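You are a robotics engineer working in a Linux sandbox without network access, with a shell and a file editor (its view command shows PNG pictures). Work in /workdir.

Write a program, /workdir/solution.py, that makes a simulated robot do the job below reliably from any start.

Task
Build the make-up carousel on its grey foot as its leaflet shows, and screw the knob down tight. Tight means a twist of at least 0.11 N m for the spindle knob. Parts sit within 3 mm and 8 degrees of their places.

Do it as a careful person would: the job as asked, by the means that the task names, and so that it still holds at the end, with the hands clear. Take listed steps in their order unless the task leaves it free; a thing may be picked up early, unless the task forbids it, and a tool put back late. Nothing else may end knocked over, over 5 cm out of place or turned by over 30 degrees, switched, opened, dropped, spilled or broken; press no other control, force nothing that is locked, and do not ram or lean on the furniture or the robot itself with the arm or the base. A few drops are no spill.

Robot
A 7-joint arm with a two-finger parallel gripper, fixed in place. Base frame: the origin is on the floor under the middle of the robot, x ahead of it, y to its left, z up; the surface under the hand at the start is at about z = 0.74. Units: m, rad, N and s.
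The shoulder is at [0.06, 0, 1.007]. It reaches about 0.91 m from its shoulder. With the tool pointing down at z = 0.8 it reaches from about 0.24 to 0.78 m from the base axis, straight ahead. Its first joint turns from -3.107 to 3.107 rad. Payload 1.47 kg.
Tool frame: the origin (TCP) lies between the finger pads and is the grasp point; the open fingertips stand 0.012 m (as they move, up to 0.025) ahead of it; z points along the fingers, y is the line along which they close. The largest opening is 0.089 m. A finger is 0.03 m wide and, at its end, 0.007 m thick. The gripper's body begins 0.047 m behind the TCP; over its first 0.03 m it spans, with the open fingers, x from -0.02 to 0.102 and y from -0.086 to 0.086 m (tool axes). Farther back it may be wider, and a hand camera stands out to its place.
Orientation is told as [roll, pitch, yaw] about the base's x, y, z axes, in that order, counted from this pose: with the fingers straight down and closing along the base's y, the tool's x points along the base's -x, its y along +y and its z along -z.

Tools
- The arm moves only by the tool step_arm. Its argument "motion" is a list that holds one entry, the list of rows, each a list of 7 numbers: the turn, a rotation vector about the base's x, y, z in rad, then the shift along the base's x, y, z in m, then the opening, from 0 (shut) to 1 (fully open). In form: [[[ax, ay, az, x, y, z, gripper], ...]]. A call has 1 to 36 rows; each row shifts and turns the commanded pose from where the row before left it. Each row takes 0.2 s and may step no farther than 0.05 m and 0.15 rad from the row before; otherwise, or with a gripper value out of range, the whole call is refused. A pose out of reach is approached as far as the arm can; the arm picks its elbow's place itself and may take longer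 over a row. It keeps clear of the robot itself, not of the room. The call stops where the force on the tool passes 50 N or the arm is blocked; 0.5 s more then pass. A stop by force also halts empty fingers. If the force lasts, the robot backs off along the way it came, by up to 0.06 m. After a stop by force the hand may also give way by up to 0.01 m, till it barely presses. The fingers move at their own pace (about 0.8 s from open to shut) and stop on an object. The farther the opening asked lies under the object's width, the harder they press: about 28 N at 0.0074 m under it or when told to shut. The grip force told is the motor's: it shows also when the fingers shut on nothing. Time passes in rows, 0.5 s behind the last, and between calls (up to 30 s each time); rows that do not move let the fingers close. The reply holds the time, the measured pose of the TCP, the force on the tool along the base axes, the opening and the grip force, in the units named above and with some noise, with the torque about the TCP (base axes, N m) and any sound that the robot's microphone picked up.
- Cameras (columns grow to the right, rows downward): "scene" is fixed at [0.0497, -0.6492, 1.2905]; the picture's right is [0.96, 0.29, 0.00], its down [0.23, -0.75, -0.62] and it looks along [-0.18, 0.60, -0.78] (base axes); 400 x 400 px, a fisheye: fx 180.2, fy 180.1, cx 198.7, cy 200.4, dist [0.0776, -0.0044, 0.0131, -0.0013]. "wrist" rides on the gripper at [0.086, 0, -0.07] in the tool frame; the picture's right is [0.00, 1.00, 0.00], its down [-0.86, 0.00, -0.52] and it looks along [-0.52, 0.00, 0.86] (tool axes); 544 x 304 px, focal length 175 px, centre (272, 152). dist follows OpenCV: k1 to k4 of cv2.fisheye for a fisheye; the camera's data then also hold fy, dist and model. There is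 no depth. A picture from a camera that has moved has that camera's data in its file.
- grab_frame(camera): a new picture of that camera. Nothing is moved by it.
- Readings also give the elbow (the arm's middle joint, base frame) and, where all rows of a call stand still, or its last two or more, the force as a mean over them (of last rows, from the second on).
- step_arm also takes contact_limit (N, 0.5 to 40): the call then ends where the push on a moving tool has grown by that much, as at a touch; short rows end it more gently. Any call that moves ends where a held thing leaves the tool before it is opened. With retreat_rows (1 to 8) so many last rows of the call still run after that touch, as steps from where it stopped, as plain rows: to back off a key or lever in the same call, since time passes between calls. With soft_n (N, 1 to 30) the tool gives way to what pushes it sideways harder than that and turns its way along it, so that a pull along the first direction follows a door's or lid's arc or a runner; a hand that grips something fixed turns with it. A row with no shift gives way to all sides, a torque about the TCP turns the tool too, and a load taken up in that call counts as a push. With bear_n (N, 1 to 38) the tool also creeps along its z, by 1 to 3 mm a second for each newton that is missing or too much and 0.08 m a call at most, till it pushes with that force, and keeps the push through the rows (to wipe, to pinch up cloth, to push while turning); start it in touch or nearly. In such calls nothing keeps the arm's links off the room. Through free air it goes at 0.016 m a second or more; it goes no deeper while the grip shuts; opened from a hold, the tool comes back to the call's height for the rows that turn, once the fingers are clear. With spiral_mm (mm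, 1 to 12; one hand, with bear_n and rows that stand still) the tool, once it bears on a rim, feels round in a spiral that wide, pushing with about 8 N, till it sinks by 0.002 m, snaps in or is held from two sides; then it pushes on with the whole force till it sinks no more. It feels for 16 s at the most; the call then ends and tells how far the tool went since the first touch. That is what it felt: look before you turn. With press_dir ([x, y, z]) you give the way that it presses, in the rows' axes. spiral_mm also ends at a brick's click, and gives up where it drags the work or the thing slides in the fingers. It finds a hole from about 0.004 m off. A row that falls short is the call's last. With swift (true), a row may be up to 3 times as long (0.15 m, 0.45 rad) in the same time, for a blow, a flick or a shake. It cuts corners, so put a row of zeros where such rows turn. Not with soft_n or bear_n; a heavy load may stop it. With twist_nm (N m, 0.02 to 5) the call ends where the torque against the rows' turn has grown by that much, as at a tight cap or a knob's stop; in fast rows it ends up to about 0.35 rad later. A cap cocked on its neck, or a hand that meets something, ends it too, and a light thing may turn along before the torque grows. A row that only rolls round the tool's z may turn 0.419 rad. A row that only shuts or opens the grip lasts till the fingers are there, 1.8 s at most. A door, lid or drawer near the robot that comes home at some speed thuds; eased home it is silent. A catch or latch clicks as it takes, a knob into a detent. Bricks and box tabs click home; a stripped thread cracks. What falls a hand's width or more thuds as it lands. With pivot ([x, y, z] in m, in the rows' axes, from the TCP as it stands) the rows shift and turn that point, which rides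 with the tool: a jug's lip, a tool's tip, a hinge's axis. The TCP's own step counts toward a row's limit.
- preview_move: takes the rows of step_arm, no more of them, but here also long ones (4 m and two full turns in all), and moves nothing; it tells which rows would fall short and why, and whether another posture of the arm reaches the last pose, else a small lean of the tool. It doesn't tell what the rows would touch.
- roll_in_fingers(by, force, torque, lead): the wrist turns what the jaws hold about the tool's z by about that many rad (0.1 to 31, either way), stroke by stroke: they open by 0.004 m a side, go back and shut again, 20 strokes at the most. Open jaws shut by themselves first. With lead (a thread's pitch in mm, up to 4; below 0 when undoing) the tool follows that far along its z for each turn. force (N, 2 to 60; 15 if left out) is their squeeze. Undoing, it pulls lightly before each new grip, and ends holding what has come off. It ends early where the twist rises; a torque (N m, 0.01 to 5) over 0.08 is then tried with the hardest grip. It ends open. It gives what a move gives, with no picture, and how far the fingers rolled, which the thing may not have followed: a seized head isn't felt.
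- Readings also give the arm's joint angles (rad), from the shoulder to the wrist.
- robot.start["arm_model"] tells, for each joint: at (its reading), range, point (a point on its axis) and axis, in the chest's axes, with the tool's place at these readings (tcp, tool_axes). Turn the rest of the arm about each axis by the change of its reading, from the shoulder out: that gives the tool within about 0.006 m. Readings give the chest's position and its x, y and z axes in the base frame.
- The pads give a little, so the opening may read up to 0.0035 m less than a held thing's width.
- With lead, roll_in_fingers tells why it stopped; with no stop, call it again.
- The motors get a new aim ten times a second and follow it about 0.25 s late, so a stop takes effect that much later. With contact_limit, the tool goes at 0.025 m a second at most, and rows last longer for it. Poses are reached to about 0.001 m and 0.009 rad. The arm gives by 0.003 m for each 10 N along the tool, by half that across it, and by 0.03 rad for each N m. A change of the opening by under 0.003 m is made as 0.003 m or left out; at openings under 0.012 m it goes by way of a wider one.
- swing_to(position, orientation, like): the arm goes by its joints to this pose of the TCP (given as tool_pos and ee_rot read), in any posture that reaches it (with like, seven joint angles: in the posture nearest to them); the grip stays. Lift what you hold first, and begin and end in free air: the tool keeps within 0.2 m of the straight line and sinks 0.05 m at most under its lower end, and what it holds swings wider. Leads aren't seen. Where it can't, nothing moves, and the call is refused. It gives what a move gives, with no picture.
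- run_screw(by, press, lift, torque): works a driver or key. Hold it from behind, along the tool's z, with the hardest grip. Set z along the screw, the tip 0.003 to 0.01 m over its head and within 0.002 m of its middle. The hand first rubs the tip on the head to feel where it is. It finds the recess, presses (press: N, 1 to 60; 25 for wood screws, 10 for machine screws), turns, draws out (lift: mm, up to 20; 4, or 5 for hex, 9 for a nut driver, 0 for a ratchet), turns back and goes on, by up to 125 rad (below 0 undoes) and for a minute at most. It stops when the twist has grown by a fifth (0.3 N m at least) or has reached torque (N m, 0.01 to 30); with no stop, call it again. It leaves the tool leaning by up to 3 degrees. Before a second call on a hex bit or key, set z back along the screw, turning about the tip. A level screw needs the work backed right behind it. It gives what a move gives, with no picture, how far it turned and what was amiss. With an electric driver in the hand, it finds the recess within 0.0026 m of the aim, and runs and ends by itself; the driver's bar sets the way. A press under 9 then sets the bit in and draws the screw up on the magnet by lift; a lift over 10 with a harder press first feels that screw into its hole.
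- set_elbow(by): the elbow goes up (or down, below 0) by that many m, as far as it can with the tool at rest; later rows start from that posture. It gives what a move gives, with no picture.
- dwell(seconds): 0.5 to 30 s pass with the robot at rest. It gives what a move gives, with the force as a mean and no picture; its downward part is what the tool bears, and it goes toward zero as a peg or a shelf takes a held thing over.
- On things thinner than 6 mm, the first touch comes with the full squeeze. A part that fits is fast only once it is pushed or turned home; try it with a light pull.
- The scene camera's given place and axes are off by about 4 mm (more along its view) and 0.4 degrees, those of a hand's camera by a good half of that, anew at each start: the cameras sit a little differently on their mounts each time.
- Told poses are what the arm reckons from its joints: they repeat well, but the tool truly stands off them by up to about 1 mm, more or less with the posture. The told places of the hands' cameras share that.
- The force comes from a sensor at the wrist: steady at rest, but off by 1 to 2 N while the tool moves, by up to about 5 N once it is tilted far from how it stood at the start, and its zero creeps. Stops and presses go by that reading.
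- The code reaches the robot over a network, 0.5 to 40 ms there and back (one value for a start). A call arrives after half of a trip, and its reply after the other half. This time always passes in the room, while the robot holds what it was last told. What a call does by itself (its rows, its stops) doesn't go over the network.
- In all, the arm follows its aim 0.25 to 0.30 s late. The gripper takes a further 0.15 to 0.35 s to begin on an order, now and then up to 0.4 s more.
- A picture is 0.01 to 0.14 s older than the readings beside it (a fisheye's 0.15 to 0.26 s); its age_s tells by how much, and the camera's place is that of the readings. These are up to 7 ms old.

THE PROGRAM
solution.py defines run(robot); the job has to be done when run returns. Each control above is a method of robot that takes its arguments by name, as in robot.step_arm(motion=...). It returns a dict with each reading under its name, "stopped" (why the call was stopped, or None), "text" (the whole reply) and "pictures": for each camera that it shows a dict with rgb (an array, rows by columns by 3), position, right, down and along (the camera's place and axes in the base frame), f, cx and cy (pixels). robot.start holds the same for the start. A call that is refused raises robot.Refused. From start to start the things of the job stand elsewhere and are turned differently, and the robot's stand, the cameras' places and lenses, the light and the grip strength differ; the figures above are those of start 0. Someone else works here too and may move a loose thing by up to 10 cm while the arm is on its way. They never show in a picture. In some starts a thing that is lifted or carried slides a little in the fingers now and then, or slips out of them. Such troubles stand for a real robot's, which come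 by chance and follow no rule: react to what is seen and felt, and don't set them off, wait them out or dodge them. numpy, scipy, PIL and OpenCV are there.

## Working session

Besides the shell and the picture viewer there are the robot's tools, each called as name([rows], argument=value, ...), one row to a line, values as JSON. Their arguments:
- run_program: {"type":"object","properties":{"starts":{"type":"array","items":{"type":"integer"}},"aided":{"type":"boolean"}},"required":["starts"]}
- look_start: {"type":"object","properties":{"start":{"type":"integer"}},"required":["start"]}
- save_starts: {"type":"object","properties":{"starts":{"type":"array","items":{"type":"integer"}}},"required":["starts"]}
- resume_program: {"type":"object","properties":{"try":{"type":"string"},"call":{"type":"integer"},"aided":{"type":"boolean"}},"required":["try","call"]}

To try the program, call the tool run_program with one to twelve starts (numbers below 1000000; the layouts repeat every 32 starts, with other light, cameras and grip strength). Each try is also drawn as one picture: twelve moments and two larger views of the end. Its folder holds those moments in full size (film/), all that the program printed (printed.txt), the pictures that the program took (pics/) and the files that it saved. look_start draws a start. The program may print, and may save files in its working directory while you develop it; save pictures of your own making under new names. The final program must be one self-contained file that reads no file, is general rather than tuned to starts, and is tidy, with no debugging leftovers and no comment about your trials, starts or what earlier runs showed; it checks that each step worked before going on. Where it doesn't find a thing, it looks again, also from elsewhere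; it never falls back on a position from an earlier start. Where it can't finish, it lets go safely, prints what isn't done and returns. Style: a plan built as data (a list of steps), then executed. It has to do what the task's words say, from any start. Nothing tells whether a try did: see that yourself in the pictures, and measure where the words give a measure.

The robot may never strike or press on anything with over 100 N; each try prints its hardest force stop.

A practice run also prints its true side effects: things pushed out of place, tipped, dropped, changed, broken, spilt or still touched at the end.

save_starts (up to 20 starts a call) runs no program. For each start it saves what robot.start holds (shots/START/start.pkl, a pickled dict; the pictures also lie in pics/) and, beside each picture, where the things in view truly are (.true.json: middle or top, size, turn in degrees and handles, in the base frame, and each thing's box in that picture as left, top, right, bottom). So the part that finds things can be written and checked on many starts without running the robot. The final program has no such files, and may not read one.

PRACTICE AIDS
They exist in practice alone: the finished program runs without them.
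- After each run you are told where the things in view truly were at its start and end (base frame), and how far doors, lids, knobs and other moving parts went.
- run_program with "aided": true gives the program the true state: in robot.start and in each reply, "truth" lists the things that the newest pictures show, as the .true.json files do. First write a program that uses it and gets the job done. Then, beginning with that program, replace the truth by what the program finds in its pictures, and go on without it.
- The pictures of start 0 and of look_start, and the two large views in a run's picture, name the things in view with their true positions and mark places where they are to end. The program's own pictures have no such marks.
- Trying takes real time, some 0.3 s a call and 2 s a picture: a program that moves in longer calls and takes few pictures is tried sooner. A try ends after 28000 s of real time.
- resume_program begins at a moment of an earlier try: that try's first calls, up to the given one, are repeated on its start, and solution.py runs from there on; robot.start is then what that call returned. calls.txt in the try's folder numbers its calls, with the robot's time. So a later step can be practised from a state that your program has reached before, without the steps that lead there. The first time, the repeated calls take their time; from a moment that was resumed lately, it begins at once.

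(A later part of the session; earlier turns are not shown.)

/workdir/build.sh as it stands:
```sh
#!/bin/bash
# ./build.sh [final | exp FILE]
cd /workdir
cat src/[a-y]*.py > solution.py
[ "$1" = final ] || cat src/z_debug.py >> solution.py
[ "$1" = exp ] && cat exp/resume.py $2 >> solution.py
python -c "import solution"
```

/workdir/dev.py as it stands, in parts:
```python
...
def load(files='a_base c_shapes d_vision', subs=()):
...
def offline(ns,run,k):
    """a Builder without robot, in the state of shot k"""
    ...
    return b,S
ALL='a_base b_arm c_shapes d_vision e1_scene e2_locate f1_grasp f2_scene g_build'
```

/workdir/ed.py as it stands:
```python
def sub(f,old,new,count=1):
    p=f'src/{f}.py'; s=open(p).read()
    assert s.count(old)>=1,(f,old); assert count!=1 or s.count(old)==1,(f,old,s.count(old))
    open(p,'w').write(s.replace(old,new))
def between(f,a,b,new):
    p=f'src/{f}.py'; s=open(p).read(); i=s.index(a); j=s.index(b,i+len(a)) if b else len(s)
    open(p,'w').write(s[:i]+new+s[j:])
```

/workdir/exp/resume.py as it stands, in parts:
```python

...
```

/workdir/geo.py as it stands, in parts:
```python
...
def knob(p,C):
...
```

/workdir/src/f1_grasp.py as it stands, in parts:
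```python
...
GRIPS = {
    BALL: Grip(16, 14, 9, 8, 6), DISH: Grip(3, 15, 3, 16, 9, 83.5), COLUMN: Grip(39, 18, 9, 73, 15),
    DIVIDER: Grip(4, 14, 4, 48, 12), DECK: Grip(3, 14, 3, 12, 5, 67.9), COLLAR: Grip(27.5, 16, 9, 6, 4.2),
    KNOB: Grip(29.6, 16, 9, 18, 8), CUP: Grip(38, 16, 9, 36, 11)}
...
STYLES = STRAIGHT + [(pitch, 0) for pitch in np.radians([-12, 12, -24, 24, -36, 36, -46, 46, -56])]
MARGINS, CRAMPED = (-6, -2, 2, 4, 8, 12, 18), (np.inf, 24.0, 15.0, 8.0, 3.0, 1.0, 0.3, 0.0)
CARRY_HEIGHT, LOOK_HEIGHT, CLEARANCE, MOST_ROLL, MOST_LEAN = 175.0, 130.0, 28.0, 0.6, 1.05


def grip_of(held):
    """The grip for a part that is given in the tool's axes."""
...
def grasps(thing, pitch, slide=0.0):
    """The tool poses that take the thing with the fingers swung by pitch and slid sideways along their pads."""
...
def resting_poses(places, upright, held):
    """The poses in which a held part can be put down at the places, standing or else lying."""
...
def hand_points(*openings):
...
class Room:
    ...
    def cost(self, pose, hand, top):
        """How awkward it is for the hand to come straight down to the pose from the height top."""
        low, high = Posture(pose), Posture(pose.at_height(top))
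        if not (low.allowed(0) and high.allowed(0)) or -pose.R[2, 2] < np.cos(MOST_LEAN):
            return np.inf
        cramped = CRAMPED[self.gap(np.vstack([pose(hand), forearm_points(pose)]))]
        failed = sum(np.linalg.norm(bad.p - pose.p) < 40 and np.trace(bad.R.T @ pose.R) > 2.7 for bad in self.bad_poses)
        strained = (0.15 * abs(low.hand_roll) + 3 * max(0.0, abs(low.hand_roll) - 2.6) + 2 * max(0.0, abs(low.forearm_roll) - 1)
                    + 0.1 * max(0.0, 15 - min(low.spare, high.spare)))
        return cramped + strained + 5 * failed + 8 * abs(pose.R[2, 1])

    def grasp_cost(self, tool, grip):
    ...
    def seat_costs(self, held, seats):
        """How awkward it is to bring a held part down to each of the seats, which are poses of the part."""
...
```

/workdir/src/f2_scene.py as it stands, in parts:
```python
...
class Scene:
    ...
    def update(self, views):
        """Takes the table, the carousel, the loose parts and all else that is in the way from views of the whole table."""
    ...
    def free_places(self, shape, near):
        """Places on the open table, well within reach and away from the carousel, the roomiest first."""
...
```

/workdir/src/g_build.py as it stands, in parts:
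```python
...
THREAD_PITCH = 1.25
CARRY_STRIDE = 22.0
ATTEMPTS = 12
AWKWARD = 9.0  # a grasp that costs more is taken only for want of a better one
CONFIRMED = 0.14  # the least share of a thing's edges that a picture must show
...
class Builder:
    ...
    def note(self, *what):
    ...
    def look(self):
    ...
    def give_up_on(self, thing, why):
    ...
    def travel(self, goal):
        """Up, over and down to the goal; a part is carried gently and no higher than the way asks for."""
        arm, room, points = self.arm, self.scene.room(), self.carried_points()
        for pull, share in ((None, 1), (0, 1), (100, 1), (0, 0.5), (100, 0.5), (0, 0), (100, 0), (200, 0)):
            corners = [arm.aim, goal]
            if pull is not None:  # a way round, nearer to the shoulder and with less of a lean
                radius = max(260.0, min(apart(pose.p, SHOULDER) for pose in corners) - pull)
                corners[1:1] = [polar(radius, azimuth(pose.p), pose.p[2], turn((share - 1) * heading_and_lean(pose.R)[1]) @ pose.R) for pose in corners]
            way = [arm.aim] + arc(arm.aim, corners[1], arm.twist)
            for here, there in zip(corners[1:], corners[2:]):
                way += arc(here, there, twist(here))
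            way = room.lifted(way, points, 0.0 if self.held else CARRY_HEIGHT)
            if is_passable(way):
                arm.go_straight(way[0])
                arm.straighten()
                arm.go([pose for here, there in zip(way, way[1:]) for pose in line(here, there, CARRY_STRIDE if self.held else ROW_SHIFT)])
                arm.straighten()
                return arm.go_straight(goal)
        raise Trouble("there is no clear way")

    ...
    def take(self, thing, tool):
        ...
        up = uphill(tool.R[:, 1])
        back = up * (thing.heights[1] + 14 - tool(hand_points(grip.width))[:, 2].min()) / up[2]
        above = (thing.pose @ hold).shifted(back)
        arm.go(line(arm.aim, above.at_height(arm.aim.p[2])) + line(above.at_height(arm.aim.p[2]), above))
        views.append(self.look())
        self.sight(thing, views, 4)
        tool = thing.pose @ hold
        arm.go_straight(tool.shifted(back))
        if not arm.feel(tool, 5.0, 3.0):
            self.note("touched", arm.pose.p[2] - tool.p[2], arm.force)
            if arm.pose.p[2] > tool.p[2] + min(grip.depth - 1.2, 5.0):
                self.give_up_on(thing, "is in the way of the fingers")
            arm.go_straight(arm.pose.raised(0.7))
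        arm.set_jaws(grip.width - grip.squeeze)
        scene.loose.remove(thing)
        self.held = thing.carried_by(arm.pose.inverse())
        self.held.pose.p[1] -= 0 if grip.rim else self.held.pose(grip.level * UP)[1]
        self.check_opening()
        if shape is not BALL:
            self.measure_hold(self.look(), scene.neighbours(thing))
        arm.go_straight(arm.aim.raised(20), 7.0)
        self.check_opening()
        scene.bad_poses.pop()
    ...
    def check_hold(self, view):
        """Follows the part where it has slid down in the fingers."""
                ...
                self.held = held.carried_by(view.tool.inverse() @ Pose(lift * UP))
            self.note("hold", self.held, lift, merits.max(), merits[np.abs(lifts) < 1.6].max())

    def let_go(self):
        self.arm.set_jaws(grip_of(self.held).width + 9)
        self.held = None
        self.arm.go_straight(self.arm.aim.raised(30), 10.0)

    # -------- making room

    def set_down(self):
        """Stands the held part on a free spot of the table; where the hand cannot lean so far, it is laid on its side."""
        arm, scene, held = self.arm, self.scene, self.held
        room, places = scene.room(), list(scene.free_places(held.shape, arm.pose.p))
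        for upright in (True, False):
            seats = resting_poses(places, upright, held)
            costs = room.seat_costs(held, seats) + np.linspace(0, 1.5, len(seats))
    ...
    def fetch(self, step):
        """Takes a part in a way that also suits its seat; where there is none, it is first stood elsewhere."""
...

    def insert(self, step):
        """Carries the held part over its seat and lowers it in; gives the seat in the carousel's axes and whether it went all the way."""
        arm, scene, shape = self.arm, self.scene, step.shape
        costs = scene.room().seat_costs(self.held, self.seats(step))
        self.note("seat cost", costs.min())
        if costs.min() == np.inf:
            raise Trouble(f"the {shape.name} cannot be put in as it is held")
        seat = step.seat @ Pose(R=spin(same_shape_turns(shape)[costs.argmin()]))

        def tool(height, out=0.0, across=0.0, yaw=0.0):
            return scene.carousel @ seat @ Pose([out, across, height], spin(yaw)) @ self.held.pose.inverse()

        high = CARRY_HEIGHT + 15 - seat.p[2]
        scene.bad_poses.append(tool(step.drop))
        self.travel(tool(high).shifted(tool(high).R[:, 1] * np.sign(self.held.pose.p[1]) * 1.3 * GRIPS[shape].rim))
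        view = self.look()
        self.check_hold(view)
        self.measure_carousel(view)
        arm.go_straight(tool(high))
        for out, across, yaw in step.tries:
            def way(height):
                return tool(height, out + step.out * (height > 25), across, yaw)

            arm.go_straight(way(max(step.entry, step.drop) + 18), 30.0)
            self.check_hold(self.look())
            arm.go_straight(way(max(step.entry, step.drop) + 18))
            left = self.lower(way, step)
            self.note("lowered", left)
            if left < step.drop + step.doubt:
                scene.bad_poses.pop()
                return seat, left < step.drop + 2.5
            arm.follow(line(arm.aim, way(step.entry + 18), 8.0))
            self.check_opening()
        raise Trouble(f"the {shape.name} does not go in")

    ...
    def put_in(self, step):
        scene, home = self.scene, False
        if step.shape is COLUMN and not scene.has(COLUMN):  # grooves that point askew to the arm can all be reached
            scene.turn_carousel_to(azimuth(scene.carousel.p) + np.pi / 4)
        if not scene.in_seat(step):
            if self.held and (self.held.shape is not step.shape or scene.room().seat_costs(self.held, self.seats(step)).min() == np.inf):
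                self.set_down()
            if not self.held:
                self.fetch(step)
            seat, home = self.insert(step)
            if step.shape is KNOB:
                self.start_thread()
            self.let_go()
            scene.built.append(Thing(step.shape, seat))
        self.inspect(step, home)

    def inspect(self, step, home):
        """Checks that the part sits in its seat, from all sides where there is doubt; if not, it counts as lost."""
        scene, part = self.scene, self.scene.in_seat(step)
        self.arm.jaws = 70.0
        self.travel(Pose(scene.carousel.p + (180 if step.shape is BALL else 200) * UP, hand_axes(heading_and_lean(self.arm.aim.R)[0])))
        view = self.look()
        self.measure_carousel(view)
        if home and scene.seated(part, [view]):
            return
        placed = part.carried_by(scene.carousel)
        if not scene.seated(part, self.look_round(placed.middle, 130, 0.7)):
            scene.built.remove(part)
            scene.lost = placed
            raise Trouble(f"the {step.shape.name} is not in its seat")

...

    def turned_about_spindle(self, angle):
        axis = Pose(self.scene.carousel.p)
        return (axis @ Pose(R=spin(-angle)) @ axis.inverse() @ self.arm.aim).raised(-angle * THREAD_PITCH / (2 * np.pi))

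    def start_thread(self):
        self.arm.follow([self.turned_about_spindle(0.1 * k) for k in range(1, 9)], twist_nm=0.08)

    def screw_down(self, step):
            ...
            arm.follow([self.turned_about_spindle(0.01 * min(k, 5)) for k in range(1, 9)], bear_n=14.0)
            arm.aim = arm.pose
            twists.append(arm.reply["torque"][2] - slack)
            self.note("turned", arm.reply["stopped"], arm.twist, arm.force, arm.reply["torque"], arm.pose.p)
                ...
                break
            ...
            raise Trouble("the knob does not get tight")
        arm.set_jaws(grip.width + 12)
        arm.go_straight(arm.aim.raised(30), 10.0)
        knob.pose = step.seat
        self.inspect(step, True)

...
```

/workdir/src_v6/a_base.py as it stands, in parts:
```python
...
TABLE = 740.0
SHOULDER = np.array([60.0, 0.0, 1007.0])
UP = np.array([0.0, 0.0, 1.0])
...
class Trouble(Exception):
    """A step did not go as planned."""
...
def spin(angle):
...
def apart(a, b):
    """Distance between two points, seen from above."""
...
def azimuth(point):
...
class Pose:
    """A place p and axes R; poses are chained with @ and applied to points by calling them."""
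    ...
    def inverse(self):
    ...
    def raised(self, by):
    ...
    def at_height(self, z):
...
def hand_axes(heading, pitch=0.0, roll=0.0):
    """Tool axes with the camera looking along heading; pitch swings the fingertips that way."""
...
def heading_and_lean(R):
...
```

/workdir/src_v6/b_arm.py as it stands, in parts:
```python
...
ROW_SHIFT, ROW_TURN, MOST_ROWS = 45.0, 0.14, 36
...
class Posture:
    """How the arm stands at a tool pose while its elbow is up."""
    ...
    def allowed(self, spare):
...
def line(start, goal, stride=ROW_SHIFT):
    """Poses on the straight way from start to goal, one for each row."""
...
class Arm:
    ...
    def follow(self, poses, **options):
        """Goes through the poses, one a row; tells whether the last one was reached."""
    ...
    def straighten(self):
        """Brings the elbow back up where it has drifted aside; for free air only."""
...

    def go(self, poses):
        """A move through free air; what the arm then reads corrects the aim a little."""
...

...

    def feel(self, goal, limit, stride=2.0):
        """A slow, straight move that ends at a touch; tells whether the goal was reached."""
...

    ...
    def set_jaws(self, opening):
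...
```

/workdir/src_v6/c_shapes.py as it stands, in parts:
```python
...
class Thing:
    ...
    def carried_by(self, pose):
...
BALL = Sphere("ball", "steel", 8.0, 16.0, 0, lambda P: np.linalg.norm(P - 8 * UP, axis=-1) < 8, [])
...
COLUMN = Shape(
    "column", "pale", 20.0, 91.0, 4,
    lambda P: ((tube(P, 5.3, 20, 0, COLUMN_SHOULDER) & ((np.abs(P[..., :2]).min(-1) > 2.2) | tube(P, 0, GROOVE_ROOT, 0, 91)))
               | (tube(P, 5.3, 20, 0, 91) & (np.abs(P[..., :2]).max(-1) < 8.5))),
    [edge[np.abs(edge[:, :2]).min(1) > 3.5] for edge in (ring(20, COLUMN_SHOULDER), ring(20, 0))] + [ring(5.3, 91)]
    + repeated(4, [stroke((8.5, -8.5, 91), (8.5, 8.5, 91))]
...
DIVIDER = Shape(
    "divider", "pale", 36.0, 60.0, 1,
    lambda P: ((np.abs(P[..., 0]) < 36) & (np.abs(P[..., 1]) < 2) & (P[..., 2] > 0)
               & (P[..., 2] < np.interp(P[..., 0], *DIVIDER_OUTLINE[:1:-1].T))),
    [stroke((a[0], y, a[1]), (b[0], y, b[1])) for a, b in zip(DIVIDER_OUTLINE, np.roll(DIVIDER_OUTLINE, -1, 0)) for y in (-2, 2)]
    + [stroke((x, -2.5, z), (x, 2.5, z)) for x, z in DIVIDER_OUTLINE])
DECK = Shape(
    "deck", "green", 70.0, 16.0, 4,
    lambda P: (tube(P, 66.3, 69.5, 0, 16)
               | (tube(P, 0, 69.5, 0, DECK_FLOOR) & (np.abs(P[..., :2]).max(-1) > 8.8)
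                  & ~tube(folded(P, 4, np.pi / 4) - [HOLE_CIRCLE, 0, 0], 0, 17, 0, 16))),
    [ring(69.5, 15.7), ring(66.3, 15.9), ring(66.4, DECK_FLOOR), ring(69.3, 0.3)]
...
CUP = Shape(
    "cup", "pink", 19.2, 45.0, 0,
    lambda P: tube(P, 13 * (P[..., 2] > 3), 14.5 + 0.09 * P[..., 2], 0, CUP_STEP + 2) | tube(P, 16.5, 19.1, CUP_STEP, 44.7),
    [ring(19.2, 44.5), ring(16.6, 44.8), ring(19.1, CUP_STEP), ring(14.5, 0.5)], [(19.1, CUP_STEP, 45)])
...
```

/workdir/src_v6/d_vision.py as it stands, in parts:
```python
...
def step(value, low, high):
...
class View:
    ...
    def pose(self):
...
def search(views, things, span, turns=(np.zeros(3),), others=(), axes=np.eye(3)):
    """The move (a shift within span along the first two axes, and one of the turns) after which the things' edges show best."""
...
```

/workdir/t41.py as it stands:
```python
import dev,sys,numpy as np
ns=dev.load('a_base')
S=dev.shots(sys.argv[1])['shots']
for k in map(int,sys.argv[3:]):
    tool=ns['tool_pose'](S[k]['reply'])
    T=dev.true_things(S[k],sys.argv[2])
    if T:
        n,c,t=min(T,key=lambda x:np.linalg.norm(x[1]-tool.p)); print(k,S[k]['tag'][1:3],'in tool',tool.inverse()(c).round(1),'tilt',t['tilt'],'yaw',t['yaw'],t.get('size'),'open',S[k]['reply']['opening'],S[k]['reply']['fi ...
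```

```bash
cd /workdir && cat > e.py <<'EOF'
from ed import *
between('b_arm','    def go(self, poses):','    def feel(','''    def go(self, poses, slack=0.0):
        """A move through free air, which may fall short by slack; what the arm then reads corrects the aim a little."""
        if not self.follow(poses + poses[-1:] * 2) and (self.reply["stopped"] or np.linalg.norm(self.pose.p - poses[-1].p) > slack):
            raise Trouble(self.reply["stopped"] or "a pose was out of reach")
        self.aim = self.aim.between(self.pose, 0.4)

    def go_straight(self, goal, stride=ROW_SHIFT):
        self.go(line(self.aim, goal, stride))

''')
sub('g_build','''                arm.go_straight(way[0])
                arm.straighten()
                arm.go([pose for here, there in zip(way, way[1:]) for pose in line(here, there, CARRY_STRIDE if self.held else ROW_SHIFT)])
''','''                arm.go(line(arm.aim, way[0]), slack=12.0)
                arm.straighten()
                stride = CARRY_STRIDE if self.held else ROW_SHIFT
                arm.go([pose for here, there in zip([arm.aim, *way[1:]], way[1:]) for pose in line(here, there, stride)], slack=12.0)
''')
between('g_build','        if not arm.feel(tool, 5.0, 3.0):','        arm.set_jaws(grip.width - grip.squeeze)\n        scene.loose','''        touched = not arm.feel(tool, 5.0, 3.0)
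        if touched: self.note("touched", arm.pose.p[2] - tool.p[2], arm.force, arm.reply["stopped"])
        if arm.pose.p[2] > tool.p[2] + min(grip.depth - 1.2, 5.0):
            self.give_up_on(thing, "is in the way of the fingers")
        if touched:
            arm.go_straight(arm.pose.raised(0.7))
''')
sub('f1_grasp','''                    + 0.1 * max(0.0, 15 - min(low.spare, high.spare)))
''','''                    + 0.1 * max(0.0, 15 - min(low.spare, high.spare)) + 10 * max(0.0, abs(azimuth(pose.p)) - MOST_AZIMUTH))
''')
sub('f1_grasp','CARRY_HEIGHT, LOOK_HEIGHT, CLEARANCE, MOST_ROLL, MOST_LEAN = 175.0, 130.0, 28.0, 0.6, 1.05','''CARRY_HEIGHT, LOOK_HEIGHT, CLEARANCE, MOST_ROLL, MOST_LEAN = 175.0, 130.0, 28.0, 0.6, 1.05
MOST_AZIMUTH = 1.75  # farther back, the arm comes near the mast of its stand''')
sub('g_build','''            arm.go_straight(way(max(step.entry, step.drop) + 18), 30.0)
            self.check_hold(self.look())
            arm.go_straight(way(max(step.entry, step.drop) + 18))
''','''            arm.go_straight(way(hover), 30.0)
            self.check_hold(self.look())
            arm.go_straight(way(hover))
''')
sub('g_build','''            arm.follow(line(arm.aim, way(step.entry + 18), 8.0))
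''','''            if shape is DIVIDER and left > step.entry + 7:  # it shows only its edge, so the early touch tells that it has slid
                self.held = self.held.carried_by(arm.pose.inverse() @ arm.pose.raised(step.entry - left))
            arm.follow(line(arm.aim, way(hover), 8.0))
''')
sub('g_build','''        high = CARRY_HEIGHT + 15 - seat.p[2]
''','''        high, hover = CARRY_HEIGHT + 15 - seat.p[2], max(step.entry, step.drop) + (26 if shape is DIVIDER else 18)
''')
sub('g_build','''            if not self.held:
                self.fetch(step)
''','''            if not self.held:
                self.bring_round(step)
                self.fetch(step)
''')
sub('g_build','''    def insert(self, step):''','''    def bring_round(self, step):
        """Gives the carousel a quarter turn, by the part that has the step's seat, where that seat is too far away."""
        arm, scene = self.arm, self.scene
        seat, axis = scene.carousel(step.seat.p), scene.carousel.p
        if step.shape not in (DIVIDER, CUP) or apart(seat, SHOULDER) < max(UPRIGHT_REACH, apart(axis, SHOULDER) + 15):
            return
        handle = next(thing for thing in scene.placed() if thing.shape is (COLUMN if step.shape is DIVIDER else DECK))
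        room, grip, angle = scene.room(handle), GRIPS[handle.shape], np.copysign(np.pi / 2, np.cross(axis - SHOULDER, seat - axis)[2])
        tools = [tool.raised(4) for tool in grasps(handle, 0.0)]
        tools = [tool for tool in tools if all(Posture(self.about_spindle(share * angle, tool).raised(30)).allowed(0) for share in np.linspace(0, 1, 7))]
        if tools:
            tool = min(tools, key=lambda tool: room.grasp_cost(tool, grip))
            arm.jaws = grip.width + grip.play
            self.travel(tool.raised(30))
            if not arm.feel(tool, 5.0, 3.0):
                raise Trouble(f"something is in the way of the fingers at the {handle.shape.name}")
            arm.set_jaws(grip.width - grip.squeeze)
            arm.go([self.about_spindle(share * angle, arm.aim) for share in np.linspace(0, 1, 25)])
            scene.carousel = self.about_spindle(angle, scene.carousel)
            self.open_and_rise(grip)
            self.note("turned round", angle)

    def insert(self, step):''')
between('g_build','    def let_go(self):','    # -------- making room','''    def let_go(self):
        grip, self.held = grip_of(self.held), None
        self.open_and_rise(grip)

    def open_and_rise(self, grip):
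        self.arm.set_jaws(grip.width + 9)
        self.arm.go_straight(self.arm.aim.raised(30), 10.0)

''')
between('g_build','    def turned_about_spindle(','    def start_thread(','''    def about_spindle(self, angle, pose):
        axis = Pose(self.scene.carousel.p)
        return axis @ Pose(R=spin(angle)) @ axis.inverse() @ pose

    def down_the_thread(self, angle):
        return self.about_spindle(-angle, self.arm.aim).raised(-angle * THREAD_PITCH / (2 * np.pi))

''')
sub('g_build','self.turned_about_spindle(','self.down_the_thread(',2)
sub('g_build','''        arm.set_jaws(grip.width + 12)
        arm.go_straight(arm.aim.raised(30), 10.0)
        knob.pose''','''        self.open_and_rise(grip)
        knob.pose''')
sub('g_build','CARRY_STRIDE = 22.0\n','CARRY_STRIDE = 22.0\nUPRIGHT_REACH = 672.0  # how far from the shoulder a part can be carried with the fingers straight down\n')
sub('g_build','''        self.arm.jaws = 70.0
        self.travel(Pose(scene.carousel.p + (180 if step.shape is BALL else 200) * UP, hand_axes(heading_and_lean(self.arm.aim.R)[0])))
''','''        placed = part.carried_by(scene.carousel)
        above = placed.pose.at_height(TABLE + 180).p if step.shape is BALL and apart(placed.middle, SHOULDER) < UPRIGHT_REACH else scene.carousel(200 * UP)
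        self.arm.jaws = 70.0
        self.travel(Pose(above, hand_axes(heading_and_lean(self.arm.aim.R)[0])))
''')
sub('g_build','''            return
        placed = part.carried_by(scene.carousel)
        if not scene.seated''','''            return
        if not scene.seated''')
EOF
python e.py && ./build.sh && cat > exp/far.py <<'EOF'
UPRIGHT_REACH = 300.0
EOF
./build.sh exp exp/far.py
```

```text
(no output)
```

run_program(starts=[226,256], aided=true)

```text
start 226: the program ran to its end; ended at 3110 s after 1749 calls; force stops 0; side effects: none; picture: runs/045_start226/film.png
truly, at the start (base frame, m): carousel foot middle [0.521, 0.416, 0.812], turned -86.0 degrees; turntable dish middle [0.414, 0.611, 0.752], turned -93.0 degrees; grooved column middle [0.47, 0.104, 0.785], turned -179.0 degrees; dish divider middle [0.615, 0.295, 0.775], turned 174.0 degrees; dish divider middle [0.611, 0.255, 0.775], turned 174.0 degrees; dish divider middle [0.606, 0.215, 0.775], turned 174.0 degrees; dish divider middle [0.602, 0.175, 0.775], turned 174.0 degrees; cup deck middle [0.641, 0.607, 0.748], turned -178.0 degrees; brush cup middle [0.535, 0.038, 0.762], turned -159.0 degrees; brush cup middle [0.721, 0.085, 0.762], turned -66.0 degrees; brush cup middle [0.45, 0.291, 0.762], turned -66.0 degrees; brush cup middle [0.423, 0.174, 0.762], turned -159.0 degrees; bearing ball middle [0.411, 0.227, 0.748], turned -41.0 degrees; bearing ball middle [0.35, 0.043, 0.748], turned 90.0 degrees; bearing ball middle [0.372, 0.478, 0.748], turned 95.0 degrees; spindle collar middle [0.41, 0.354, 0.745], turned -108.0 degrees
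truly, at the end (base frame, m): carousel foot middle [0.521, 0.416, 0.812], turned -86.0 degrees; turntable dish middle [0.521, 0.417, 0.78], turned -88.0 degrees; grooved column middle [0.521, 0.416, 0.817], turned 174.0 degrees; dish divider middle [0.525, 0.461, 0.802], turned 84.0 degrees; dish divider middle [0.566, 0.412, 0.802], turned -6.0 degrees; dish divider middle [0.516, 0.371, 0.802], turned -96.0 degrees; dish divider middle [0.476, 0.421, 0.802], turned 175.0 degrees; cup deck middle [0.521, 0.416, 0.865], turned 85.0 degrees; brush cup middle [0.535, 0.038, 0.762], turned -159.0 degrees; brush cup middle [0.721, 0.085, 0.762], turned -66.0 degrees; brush cup middle [0.45, 0.291, 0.762], turned -66.0 degrees; brush cup middle [0.423, 0.174, 0.762], turned -159.0 degrees; spindle collar middle [0.521, 0.416, 0.868], turned 78.0 degrees; spindle knob middle [0.507, -0.166, 0.754], turned -135.0 degrees; dresser top middle [0.643, -0.08, 0.754], turned -90.0 degrees; round mirror middle [0.815, -0.182, 0.796], turned 0.0 degrees
gave up, as the knob is only half turned over
not done: knob onto the spindle
not done: screw the knob down tight
not done: cup 1 into its hole
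not done: cup 2 into its hole
not done: cup 3 into its hole
not done: cup 4 into its hole

start 256: the program ran to its end; ended at 1464 s after 822 calls; force stops 0; side effects: none; picture: runs/045_start256/film.png
truly, at the start (base frame, m): carousel foot middle [0.451, -0.114, 0.812], turned -179.0 degrees; turntable dish middle [0.329, 0.072, 0.752], turned -173.0 degrees; grooved column middle [0.469, -0.54, 0.785], turned 91.0 degrees; dish divider middle [0.515, -0.335, 0.775], turned -180.0 degrees; dish divider middle [0.515, -0.375, 0.775], turned -180.0 degrees; dish divider middle [0.515, -0.415, 0.775], turned -180.0 degrees; dish divider middle [0.515, -0.455, 0.775], turned -180.0 degrees; cup deck middle [0.519, 0.053, 0.748], turned -92.0 degrees; brush cup middle [0.445, -0.262, 0.762], turned -164.0 degrees; brush cup middle [0.286, -0.587, 0.762], turned 48.0 degrees; brush cup middle [0.554, -0.221, 0.762], turned 180.0 degrees; brush cup middle [0.421, -0.358, 0.762], turned -134.0 degrees; bearing ball middle [0.294, -0.1, 0.748], turned -92.0 degrees; bearing ball middle [0.389, -0.462, 0.748], turned -108.0 degrees; bearing ball middle [0.29, -0.155, 0.748], turned -34.0 degrees; bearing ball middle [0.368, -0.405, 0.748], turned 172.0 degrees
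truly, at the end (base frame, m): turntable dish middle [0.388, -0.162, 0.78], turned 141.0 degrees; dish divider middle [0.377, -0.118, 0.802], turned 103.0 degrees; dish divider middle [0.432, -0.151, 0.802], turned 13.0 degrees; dish divider middle [0.343, -0.173, 0.802], turned -167.0 degrees; dish divider middle [0.398, -0.206, 0.802], turned -78.0 degrees; cup deck middle [0.387, -0.162, 0.865], turned -74.0 degrees; brush cup middle [0.409, -0.123, 0.864], turned -57.0 degrees; brush cup middle [0.366, -0.2, 0.864], turned -177.0 degrees; brush cup middle [0.425, -0.184, 0.864], turned -77.0 degrees; brush cup middle [0.349, -0.14, 0.864], turned 60.0 degrees; spindle collar middle [0.387, -0.162, 0.868], turned 106.0 degrees; spindle knob middle [0.387, -0.162, 0.888], turned 13.0 degrees; ball block middle [0.26, -0.37, 0.746], turned -90.0 degrees; divider block middle [0.515, -0.395, 0.748], turned -90.0 degrees; carousel leaflet middle [0.736, -0.101, 0.873], turned -86.0 degrees
```

```bash
cd /workdir && python summ.py 045_start256 | cut -c1-150; grep -h -A1 "turned round" runs/045*/log.txt | grep -c turned;  python summ.py 045_start226 | cut -c1-170 | grep -v "stray.* 0\.[012][0-9] \[" | head -50
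```

```text
== 045_start256
   find the | [59 #13 c41] TROUBLE the foot is not where it was || []
   ball 1 | [205 #43 c149] UNSEATED ball 1  | err [ 50. 132.  12.] mytilt 0 yaw 0 tilt 0
   ball 1 | [225 #46 c162] SEATED ball 3  | err [-0. -0.  0.] mytilt 0 yaw 0 tilt 45
   divider 2 | [719 #98 c473] SEATED divider 3  | err [ 0.3  0.2 -0. ] mytilt 0 yaw -1 tilt 0
   divider 4 | retry ['84.70', '0.80']
   cup 4 | retry ['12.30', '15.00']
   cup 4 | retry ['15.00', '7.50']
   last: cup 4 [1460 #156 c820] car cpu 79
9
== 045_start226
   make room | [119 #18 c71] set down knob [498. -58. 740.] | err [-172.  -551.    -0.5] mytilt 0 yaw 0 tilt 0
   ball 4 | [292 #38 c182] UNSEATED ball 1  | err [ 1.  -1.2 -0. ] mytilt 0 yaw 0 tilt 0
   ball 4 | [314 #41 c194] SEATED ball 3  | err [ 1.  -1.2 -0. ] mytilt 0 yaw 0 tilt 0
   divider 3 | [685 #78 c424] TROUBLE stopped in row 8: the held thing left the tool; the commanded pose is now the measured one || ['stopped in row 8: the held thing lef
   divider 3 | [685 #79 c425] LOST divider [ 0.2  -0.07 60.8 ] [574.7 279.1 844.2] 
   divider 3 | [729 #85 c451] stray divider [580.17 248.55 758.39] 0.30 [566.97 271.01 758.  ] | err [-0.8  0.5 -0.6] mytilt 90 yaw -0 tilt 90
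   divider 3 | [748 #88 c463] stray divider [580.19 248.69 758.7 ] 0.39 [618.97 295.01 743.  ] | err [-0.7  0.6 -0.6] mytilt 90 yaw -0 tilt 90
   divider 3 | [767 #91 c475] stray divider [580.33 248.56 757.98] 0.33 [614.97 239.01 743.  ] | err [-0.6  0.5 -0.6] mytilt 89 yaw -0 tilt 90
   divider 3 | [857 #105 c527] set down divider [ 452.89 -197.92  742.35] | err [-134.  -347.   -32.7] mytilt 90 yaw -24 tilt 0
   divider 3 | [857 #105 c527] TROUBLE the divider is only half turned over || []
   divider 3 | [903 #111 c555] stray divider [ 452.94 -198.    742.45] 0.37 [ 468. -180.  743.] | err [0.  0.9 0.3] mytilt 90 yaw -0 tilt 90
   divider 4 | [1110 #134 c667] set down divider [ 468. -172.  740.] | err [ 0.  1. 28.] mytilt 0 yaw 90 tilt 90
   knob onto | [1281 #154 c773] TROUBLE the knob is not where it was || []
   knob onto | retry ['2.20', '2.00']
   knob onto | [1451 #178 c869] UNSEATED knob 1  | err [ 43.7 -13.3  18.8] mytilt 0 yaw 0 tilt 90
   knob onto | [1474 #181 c881] UNSEATED knob 3  | err [ 43.7 -13.3  18.8] mytilt 0 yaw 0 tilt 90
   knob onto | [1474 #181 c881] TROUBLE the knob is not in its seat || []
   knob onto | [1494 #184 c895] UNSEATED knob 3  | err [ 43.6 -13.3  18.8] mytilt 0 yaw 0 tilt 90
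   knob onto | [1593 #201 c953] surveyed missing {'knob': 1} moved [] carousel [519.45 416.7  740.  ]
   knob onto | [1647 #204 c966] UNSEATED knob 3  | err [ 43.5 -13.2  18.8] mytilt 0 yaw 0 tilt 90
   knob onto | [1727 #213 c1002] stray knob [486.15 423.27 874.54] 0.33 [471.49 432.78 868.  ] | err [-0.6  1.5 -1.4] mytilt 90 yaw 0 tilt 90
   knob onto | [1787 #219 c1032] set down knob [496.06 -46.5  754.79] | err [  20.  -491.  -121.2] mytilt 90 yaw 0 tilt 90
   knob onto | [1787 #219 c1032] TROUBLE the knob is only half turned over || []
   knob onto | [1831 #225 c1059] stray knob [499.67 -48.1  755.67] 0.37 [500. -64. 743.] | err [-0.4  0.4  1. ] mytilt 93 yaw 0 tilt 90
   knob onto | [1934 #239 c1111] set down knob [498.   -62.5  754.58] | err [ -2.  -14.    0.6] mytilt 90 yaw 0 tilt 90
   knob onto | [1934 #239 c1111] TROUBLE the knob is only half turned over || []
   knob onto | [1977 #245 c1137] stray knob [497.91 -60.47 755.69] 0.37 [494. -76. 748.] | err [-0.1  1.   1. ] mytilt 93 yaw 0 tilt 90
   knob onto | [2075 #259 c1189] set down knob [498.04 -72.5  754.53] | err [  0.  -11.   -0.5] mytilt 90 yaw 0 tilt 90
   knob onto | [2075 #259 c1189] TROUBLE the knob is only half turned over || []
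   knob onto | [2118 #265 c1215] stray knob [498.15 -72.73 755.97] 0.38 [494. -90. 748.] | err [0.1 0.8 1.3] mytilt 93 yaw 0 tilt 90
   knob onto | [2224 #279 c1267] set down knob [492.05 -86.5  754.76] | err [ -6.  -13.   -0.2] mytilt 90 yaw 0 tilt 90
   knob onto | [2224 #279 c1267] TROUBLE the knob is only half turned over || []
   knob onto | [2267 #285 c1293] stray knob [491.99 -84.56 755.87] 0.40 [ 492. -100.  743.] | err [-0.2  1.   1.1] mytilt 93 yaw 0 tilt 90
   knob onto | [2387 #302 c1358] set down knob [488.52 -98.96 754.6 ] | err [  1.  -13.   -0.4] mytilt 90 yaw 0 tilt 90
   knob onto | [2387 #302 c1358] TROUBLE the knob is only half turned over || []
   knob onto | [2430 #308 c1384] stray knob [487.95 -98.49 755.89] 0.43 [ 488. -116.  753.] | err [-0.5  0.5  1.2] mytilt 93 yaw 0 tilt 90
   knob onto | [2531 #322 c1436] set down knob [ 490.6  -110.94  754.78] | err [  2.  -12.    0.8] mytilt 90 yaw 0 tilt 90
   knob onto | [2531 #322 c1436] TROUBLE the knob is only half turned over || []
   knob onto | [2572 #328 c1462] stray knob [ 490.78 -109.99  755.63] 0.45 [ 490. -128.  758.] | err [0.1 0.9 1.1] mytilt 92 yaw 0 tilt 90
   knob onto | [2675 #342 c1514] set down knob [ 487.31 -124.27  754.78] | err [ -1.  -12.    0.8] mytilt 90 yaw 0 tilt 90
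   knob onto | [2675 #342 c1514] TROUBLE the knob is only half turned over || []
   knob onto | [2718 #348 c1540] stray knob [ 486.34 -123.25  755.3 ] 0.45 [ 490. -140.  748.] | err [0.  1.  0.9] mytilt 92 yaw 0 tilt 90
   knob onto | [2821 #362 c1592] set down knob [ 491.27 -134.3   754.58] | err [  5.  -10.    0.6] mytilt 90 yaw 0 tilt 90
   knob onto | [2821 #362 c1592] TROUBLE the knob is only half turned over || []
   knob onto | [2863 #368 c1618] stray knob [ 491.29 -133.92  755.47] 0.45 [ 494. -150.  753.] | err [-0.   0.4  1.1] mytilt 92 yaw 0 tilt 90
   knob onto | [2963 #382 c1670] set down knob [ 492.51 -148.39  754.8 ] | err [  4.  -12.   -0.2] mytilt 90 yaw 0 tilt 90
   knob onto | [2963 #382 c1670] TROUBLE the knob is only half turned over || []
   knob onto | [3006 #388 c1696] stray knob [ 492.01 -148.13  755.13] 0.44 [ 502. -162.  743.] | err [-0.3  0.5  0.8] mytilt 91 yaw 0 tilt 90
   knob onto | [3108 #402 c1748] set down knob [ 496.47 -156.44  754.55] | err [ 4.  -8.   0.5] mytilt 90 yaw 0 tilt 90
```

```bash
cd /workdir && sed -n '/STEP knob onto/,/UNSEATED knob 1/p' runs/045_start226/log.txt | cut -c1-190; python t41.py 045_start226 knob 174 175 176 177 178; grep -h -A9 "STEP knob onto" runs/042*/log.txt | grep -E "level|hold" | cut -c1-170 | head -30
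```

```text
[1269 #152 c766] STEP knob onto the spindle
[1280 #153 c771] sight knob [498.36 -58.5  740.  ] r[0.0, 0.0, 0.262] 0.44 | err [0.4 0.5 0.5] mytilt 0 yaw 0 tilt 0
[1281 #154 c773] sight knob [495.9  -56.38 740.  ] r[0.0, 0.0, 0.262] 0.02 | err [-29.1 -46.4  -0.5] mytilt 0 yaw 0 tilt 90
[1281 #154 c773] TROUBLE the knob is not where it was || []
[1325 #160 c799] stray knob [510.38  -5.94 748.65] r[1.185, 0.462, 1.511] 0.27 [518.36 -10.5  743.  ] | err [-3.1 -0.   0.3] mytilt 65 yaw 0 tilt 90
[1366 #171 c833] surveyed missing {} moved [] carousel [519.39 416.68 740.  ] r[0.0, -0.0, 1.475]
[1405 #172 c839] sight knob [522.05 -11.8  740.  ] r[0.0, 0.0, 0.001] 0.28 | err [-2.9 -1.8 -0.5] mytilt 0 yaw 0 tilt 90
[1407 #173 c841] sight knob [522.39 -12.92 740.  ] r[0.0, 0.0, 0.001] 0.21 | err [-2.6 -2.9 -0.5] mytilt 0 yaw 0 tilt 90
[1413 #174 c845] gripped knob [-1.97 -1.72 35.6 ] r[2.216, -2.227, -0.004] 0.15 | err [-0.7 -5.2 -1.5] mytilt 0 yaw 0 tilt 86
[1414 #174 c846] seat cost 0.02
[1424 #175 c850] hold knob [-1.97 -1.72 35.6 ] r[2.216, -2.227, -0.004] 2.00 0.23 0.23 | err [ 4.   3.8 -1.3] mytilt 0 yaw 0 tilt 86
[1424 #175 c850] carousel [519.79 417.07 740.  ] r[-0.0, -0.0, 1.477] 0.48 | err [-1.2  1.1  0.5] mytilt 0 yaw 1 tilt 0
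[1428 #176 c853] hold knob [-1.97 -1.72 35.6 ] r[2.216, -2.227, -0.004] 1.00 0.21 0.21 | err [ 4.3  4.1 -0.9] mytilt 0 yaw 0 tilt 86
[1434 #176 c856]   level -1.00 False 2.20 [-0.17 -0.13  0.68] [-0.08, -0.01, 0.0]
[1434 #176 c856] lowered 2.20
[1436 #177 c859] hold knob [-1.97 -1.72 35.6 ] r[2.216, -2.227, -0.004] 2.00 0.21 0.21 | err [ 4.7  3.8 -1.5] mytilt 0 yaw 0 tilt 86
[1441 #177 c862]   level -1.00 False 2.00 [-0.26 -0.12  0.76] [-0.03, -0.04, 0.0]
[1441 #177 c862] lowered 2.00
[1451 #178 c869] carousel [519.71 416.72 740.  ] r[0.0, -0.0, 1.483] 0.42 | err [-1.3  0.7  0.5] mytilt 0 yaw 1 tilt 0
[1451 #178 c869] UNSEATED knob 1  | err [ 43.7 -13.3  18.8] mytilt 0 yaw 0 tilt 90
174 ['take', 'fetch'] in tool [-7.2 -2.4 20.6] tilt 86 yaw -25.0 [0.03, 0.03, 0.027] open 0.0324 27.8
175 ['insert', 'put_in'] in tool [-7.5 -1.3 20.8] tilt 86 yaw 104.0 [0.03, 0.03, 0.027] open 0.0324 27.6
176 ['insert', 'put_in'] in tool [-7.9 -1.3 21.2] tilt 86 yaw 104.0 [0.03, 0.03, 0.027] open 0.0324 28.1
177 ['insert', 'put_in'] in tool [-8.  -1.6 20.6] tilt 86 yaw 104.0 [0.03, 0.03, 0.027] open 0.0324 28.0
178 ['inspect', 'put_in'] in tool [-44.9  -8.1  64.4] tilt 90 yaw 52.0 [0.03, 0.03, 0.027] open 0.0703 0.1
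[1002 #131 c626] hold knob [ 0.31 -0.09 34.8 ] r[3.114, -0.401, 0.0] 0.00 0.31 0.31 | err [0.5 0.2 0.3] mytilt 0 yaw 0 tilt 0
[1007 #132 c629] hold knob [ 0.31 -0.09 34.8 ] r[3.114, -0.401, 0.0] -0.50 0.32 0.32 | err [ 0.7  0.6 -0.1] mytilt 0 yaw 0 tilt 0
[1012 #132 c632]   level -1.00 False 0.60 [ 1.66  2.87 -1.32] [-0.01, -0.01, 0.01]
[1290 #175 c853] hold knob [-0.   -0.15 34.8 ] r[3.031, 0.817, 0.001] -0.50 0.33 0.33 | err [-0.9  0.9 -0.5] mytilt 0 yaw 0 tilt 0
[1294 #176 c856] hold knob [-0.   -0.15 34.8 ] r[3.031, 0.817, 0.001] -0.50 0.33 0.33 | err [-0.5 -0.4 -0.4] mytilt 0 yaw 0 tilt 0
[1299 #176 c859]   level -1.00 True -0.10 [0.37 2.51 1.61] [0.08, 0.04, 0.0]
[922 #122 c592] hold knob [ 0.49 -0.1  34.3 ] r[2.716, -1.569, 0.01] 0.00 0.37 0.37 | err [ 0.4 -0.3  0.5] mytilt 0 yaw 0 tilt 0
[927 #123 c595] hold knob [ 0.49 -0.1  34.3 ] r[2.716, -1.569, 0.01] 0.00 0.41 0.41 | err [ 0.7 -0.7 -0.4] mytilt 0 yaw 0 tilt 0
[932 #123 c598]   level -1.00 False 0.60 [2.48 2.54 0.81] [-0.1, 0.13, 0.03]
[889 #105 c540] hold knob [-0.42  0.16 34.9 ] r[2.724, -1.563, -0.003] -0.50 0.39 0.39 | err [-0.8 -0.3  0.5] mytilt 0 yaw 0 tilt 0
[893 #106 c543] hold knob [-0.42  0.16 34.9 ] r[2.724, -1.563, -0.003] 0.00 0.39 0.39 | err [-0.8  0.2 -0.2] mytilt 0 yaw 0 tilt 0
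[899 #106 c546]   level -1.00 False 0.00 [-0.46 -2.91  1.65] [-0.15, 0.05, 0.03]
[839 #103 c524] hold knob [ 0.45 -0.06 34.6 ] r[-1.909, -2.493, 0.002] 0.00 0.30 0.30 | err [ 0.1  0.  -0.1] mytilt 0 yaw 0 tilt 0
[844 #104 c527] hold knob [ 0.45 -0.06 34.6 ] r[-1.909, -2.493, 0.002] 0.00 0.31 0.31 | err [ 0.5  0.  -0.2] mytilt 0 yaw 0 tilt 0
[849 #104 c530]   level -1.00 False 0.40 [-0.08  0.05  0.5 ] [-0.05, 0.07, 0.01]
[950 #118 c587] hold knob [ 0.25 -0.04 35.2 ] r[-1.576, -2.715, 0.002] 0.00 0.36 0.36 | err [-0.2  0.1  0.4] mytilt 0 yaw 0 tilt 0
[954 #119 c590] hold knob [ 0.25 -0.04 35.2 ] r[-1.576, -2.715, 0.002] 0.00 0.37 0.37 | err [-0.5  0.2 -0.5] mytilt 0 yaw 0 tilt 0
[959 #119 c593]   level -1.00 False 0.40 [0.32 0.13 0.46] [0.02, 0.02, -0.02]
[809 #100 c516] hold knob [ 0.11 -0.13 34.6 ] r[-3.114, -0.412, 0.008] 0.00 0.38 0.38 | err [-0.4  0.5  0.2] mytilt 0 yaw 0 tilt 0
[814 #101 c519] hold knob [ 0.11 -0.13 34.6 ] r[-3.114, -0.412, 0.008] -0.50 0.41 0.41 | err [-0.2  0.2 -0.4] mytilt 0 yaw 0 tilt 0
[819 #101 c522]   level -1.00 False 0.00 [-0.39  2.75  1.31] [0.16, 0.0, 0.03]
[1027 #128 c631] hold knob [ 0.03  0.07 34.5 ] r[-2.492, -1.911, 0.002] 0.00 0.34 0.34 | err [-0.4 -0.3 -0.6] mytilt 0 yaw 0 tilt 0
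[1032 #129 c634] hold knob [ 0.03  0.07 34.5 ] r[-2.492, -1.911, 0.002] 0.00 0.35 0.35 | err [ 0.3  0.6 -0.3] mytilt 0 yaw 0 tilt 0
[1037 #129 c637]   level -1.00 False 0.30 [-0.1   0.26  0.48] [-0.22, -0.14, -0.01]
[1025 #136 c649] hold knob [-0.37 -0.02 34.5 ] r[2.493, 1.909, -0.002] -0.50 0.39 0.39 | err [-0.3  0.1  0.6] mytilt 0 yaw 0 tilt 0
[1030 #137 c652] hold knob [-0.37 -0.02 34.5 ] r[2.493, 1.909, -0.002] 0.00 0.38 0.38 | err [-0.2  0.1 -0.2] mytilt 0 yaw 0 tilt 0
[1035 #137 c655]   level -1.00 False 0.10 [-0.66 -0.49  0.  ] [-0.1, 0.04, 0.02]
[854 #104 c534] hold knob [-0.32 -0.17 35.4 ] r[-2.218, -2.218, 0.001] -0.50 0.36 0.36 | err [-1.  -0.4  0.1] mytilt 0 yaw 0 tilt 0
[858 #105 c537] hold knob [-0.32 -0.17 35.4 ] r[-2.218, -2.218, 0.001] 0.00 0.33 0.33 | err [-0.4 -0.1 -0.2] mytilt 0 yaw 0 tilt 0
[864 #105 c540]   level -1.00 False 0.20 [0.14 0.04 0.5 ] [0.0, 0.06, -0.03]
```

```bash
cd /workdir && cat > t38.py <<'EOF'
import dev,numpy as np,cv2,sys,time
ns=dev.load(dev.ALL); globals().update({k:v for k,v in ns.items() if not k.startswith('__')})
np.set_printoptions(suppress=True,precision=0,linewidth=200)
for a in sys.argv[1:]:
    run,k=a.split(':'); b,S=dev.offline(ns,run,int(k)); s=b.scene; t=([x for x in s.loose if x.pose.tilt>0.02] or s.loose)[-1]
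    room=s.room(t); whole=s.room(); print(a,t.shape.name,t.middle,'tilt %.0f'%np.degrees(t.pose.tilt),(t.pose.R*100).round().tolist())
    places=list(s.free_places(t.shape,t.pose.p))[::3]
    for pitch,slide in STYLES:
      for tool in grasps(t,pitch,slide):
        held=t.carried_by(tool.inverse()); g=grip_of(held); H=hand_points(g.width,g.width+8)
        if np.pi-held.pose.tilt>1.1 or abs(tool.R[2,1])>0.1: continue
        c=room.grasp_cost(tool,g); P=tool(H); j=P[:,2].argmin(); po=Posture(tool)
        print('  pitch %d w %d cost %.1f low %.1f at %s fr %.1f hr %.1f'%(np.degrees(pitch),g.width,c,P[j,2]-TABLE,H[j],po.forearm_roll,po.hand_roll),end='')
        seats=resting_poses(places,True,held); tools=[x@held.pose.inverse() for x in seats]; P=tools[0](H); i=P[:,2].argmin()
        print('| lean %.2f low %.1f at %s allowed %d rest %.1f'%(np.pi-tools[0].tilt,P[i,2]-TABLE,H[i],sum(Posture(x).allowed(0) for x in tools),whole.seat_costs(held,seats).min()))
EOF
python t38.py 045_start226:236;  sed -n '/#236/,/#239.*set down/p' runs/045_start226/log.txt | cut -c1-190
```

```text
045_start226:236 knob [500. -62. 755.] tilt 93 [[-100.0, 2.0, -0.0], [0.0, 5.0, -100.0], [-2.0, -100.0, -5.0]]
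  pitch -36 w 29 cost 0.4 low 6.8 at [-15.  15.  25.] fr 0.7 hr -2.5| lean 0.99 low -29.2 at [102. -22. -62.] allowed 42 rest inf
  pitch 36 w 29 cost 0.1 low 6.8 at [15. 15. 25.] fr 0.7 hr 0.7| lean 0.99 low -4.1 at [-15.  15.  25.] allowed 40 rest inf
  pitch -46 w 29 cost 0.7 low 6.8 at [-15.  15.  25.] fr 0.8 hr -2.6| lean 0.81 low -7.5 at [102. -22. -62.] allowed 51 rest inf
  pitch 46 w 29 cost 0.4 low 4.5 at [102. -22. -62.] fr 0.8 hr 0.6| lean 0.81 low -3.7 at [-15.  15.  25.] allowed 46 rest inf
  pitch -56 w 29 cost 0.8 low 6.8 at [-15.  15.  25.] fr 0.8 hr -2.6| lean 0.64 low -2.8 at [15. 15. 25.] allowed 55 rest inf
[1871 #236 c1093] surveyed missing {} moved [] carousel [519.14 416.72 740.  ] r[0.0, 0.0, 1.475]
[1911 #237 c1098] sight knob [499.45 -49.02 755.67] r[0.018, 2.258, -2.154] 0.51 | err [-0.5 -0.5  1. ] mytilt 93 yaw 0 tilt 90
[1913 #238 c1100] sight knob [499.54 -49.78 755.67] r[0.017, 2.257, -2.154] 0.42 | err [-0.4 -1.3  1. ] mytilt 93 yaw 0 tilt 90
[1919 #239 c1104] gripped knob [-2.45  0.18 29.58] r[1.762, 1.722, 0.762] 0.34 | err [ 0.1 -3.   1. ] mytilt 93 yaw 0 tilt 90
[1934 #239 c1111] set down knob [498.   -62.5  754.58] r[0.025, 2.21, -2.21] | err [ -2.  -14.    0.6] mytilt 90 yaw 0 tilt 90
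```

```bash
cd /workdir && cat > t42.py <<'EOF'
import glob,re,numpy as np,collections
D=collections.defaultdict(list)
for f in glob.glob('runs/04[0-5]*/log.txt')+glob.glob('runs/03[5-9]*/log.txt'):
    prev=None
    for l in open(f):
        m=re.search(r'\] (sight|gripped) (\w+) .*\] ([\d.]+) \| err \[(.*?)\] mytilt (\d+) yaw (\S+) tilt (\d+)',l)
        if m and int(m[5])==0:
            kind=m[1]+('2' if m[1]=='sight' and prev==('sight',m[2]) else ''); prev=(m[1],m[2])
            e=np.linalg.norm(np.array(m[4].split(),float))
            D[m[2],kind,'ok' if (int(m[7])<5 or m[2]=='ball') and e<6 else 'lying' if e<15 else 'far'].append(float(m[3]))
        else: prev=None
for k in sorted(D):
    v=np.sort(D[k]); print(k,len(v),np.percentile(v,[0,2,10,50,100]).round(2))
EOF
python t42.py
```

```text
('ball', 'sight', 'far') 22 [0.   0.04 0.58 0.8  0.95]
('ball', 'sight', 'lying') 4 [0.02 0.06 0.24 0.74 0.94]
('ball', 'sight', 'ok') 170 [0.3  0.4  0.48 0.79 1.05]
('ball', 'sight2', 'far') 10 [0.81 0.81 0.83 1.13 1.28]
('ball', 'sight2', 'lying') 3 [0.47 0.49 0.57 0.95 1.34]
('ball', 'sight2', 'ok') 172 [0.25 0.4  0.49 1.06 1.45]
('collar', 'gripped', 'lying') 1 [0.18 0.18 0.18 0.18 0.18]
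('collar', 'gripped', 'ok') 26 [0.24 0.26 0.3  0.33 0.46]
('collar', 'sight', 'ok') 27 [0.41 0.42 0.45 0.6  0.68]
('collar', 'sight2', 'far') 1 [0.01 0.01 0.01 0.01 0.01]
('collar', 'sight2', 'ok') 22 [0.32 0.32 0.37 0.47 0.67]
('column', 'gripped', 'ok') 27 [0.25 0.25 0.33 0.48 0.61]
('column', 'sight', 'ok') 27 [0.4  0.41 0.44 0.51 0.73]
('column', 'sight2', 'ok') 27 [0.33 0.34 0.38 0.52 0.74]
('cup', 'gripped', 'ok') 67 [0.24 0.26 0.34 0.47 0.7 ]
('cup', 'sight', 'ok') 67 [0.29 0.42 0.63 0.72 0.82]
('cup', 'sight2', 'ok') 67 [0.35 0.35 0.5  0.61 0.79]
('deck', 'gripped', 'ok') 17 [0.41 0.43 0.48 0.7  0.79]
('deck', 'sight', 'ok') 17 [0.59 0.6  0.62 0.69 0.78]
('deck', 'sight2', 'ok') 17 [0.46 0.49 0.58 0.7  0.78]
('dish', 'gripped', 'ok') 22 [0.28 0.36 0.49 0.6  0.72]
('dish', 'sight', 'ok') 25 [0.51 0.52 0.57 0.69 0.75]
('dish', 'sight2', 'ok') 23 [0.47 0.49 0.52 0.66 0.74]
('divider', 'gripped', 'lying') 1 [0.37 0.37 0.37 0.37 0.37]
('divider', 'gripped', 'ok') 104 [0.12 0.18 0.27 0.4  0.64]
('divider', 'sight', 'far') 2 [0.05 0.06 0.08 0.18 0.31]
('divider', 'sight', 'lying') 2 [0.23 0.23 0.24 0.26 0.28]
('divider', 'sight', 'ok') 103 [0.26 0.27 0.31 0.37 0.51]
('divider', 'sight2', 'far') 1 [0.19 0.19 0.19 0.19 0.19]
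('divider', 'sight2', 'ok') 105 [0.23 0.24 0.3  0.38 0.55]
('knob', 'gripped', 'lying') 2 [0.15 0.15 0.15 0.16 0.17]
('knob', 'gripped', 'ok') 22 [0.26 0.26 0.34 0.42 0.64]
('knob', 'sight', 'lying') 3 [0.19 0.19 0.21 0.28 0.39]
('knob', 'sight', 'ok') 24 [0.17 0.25 0.44 0.52 0.63]
('knob', 'sight2', 'far') 2 [0.02 0.02 0.02 0.02 0.03]
('knob', 'sight2', 'lying') 2 [0.19 0.19 0.19 0.2  0.21]
('knob', 'sight2', 'ok') 22 [0.3  0.31 0.37 0.46 0.63]
```

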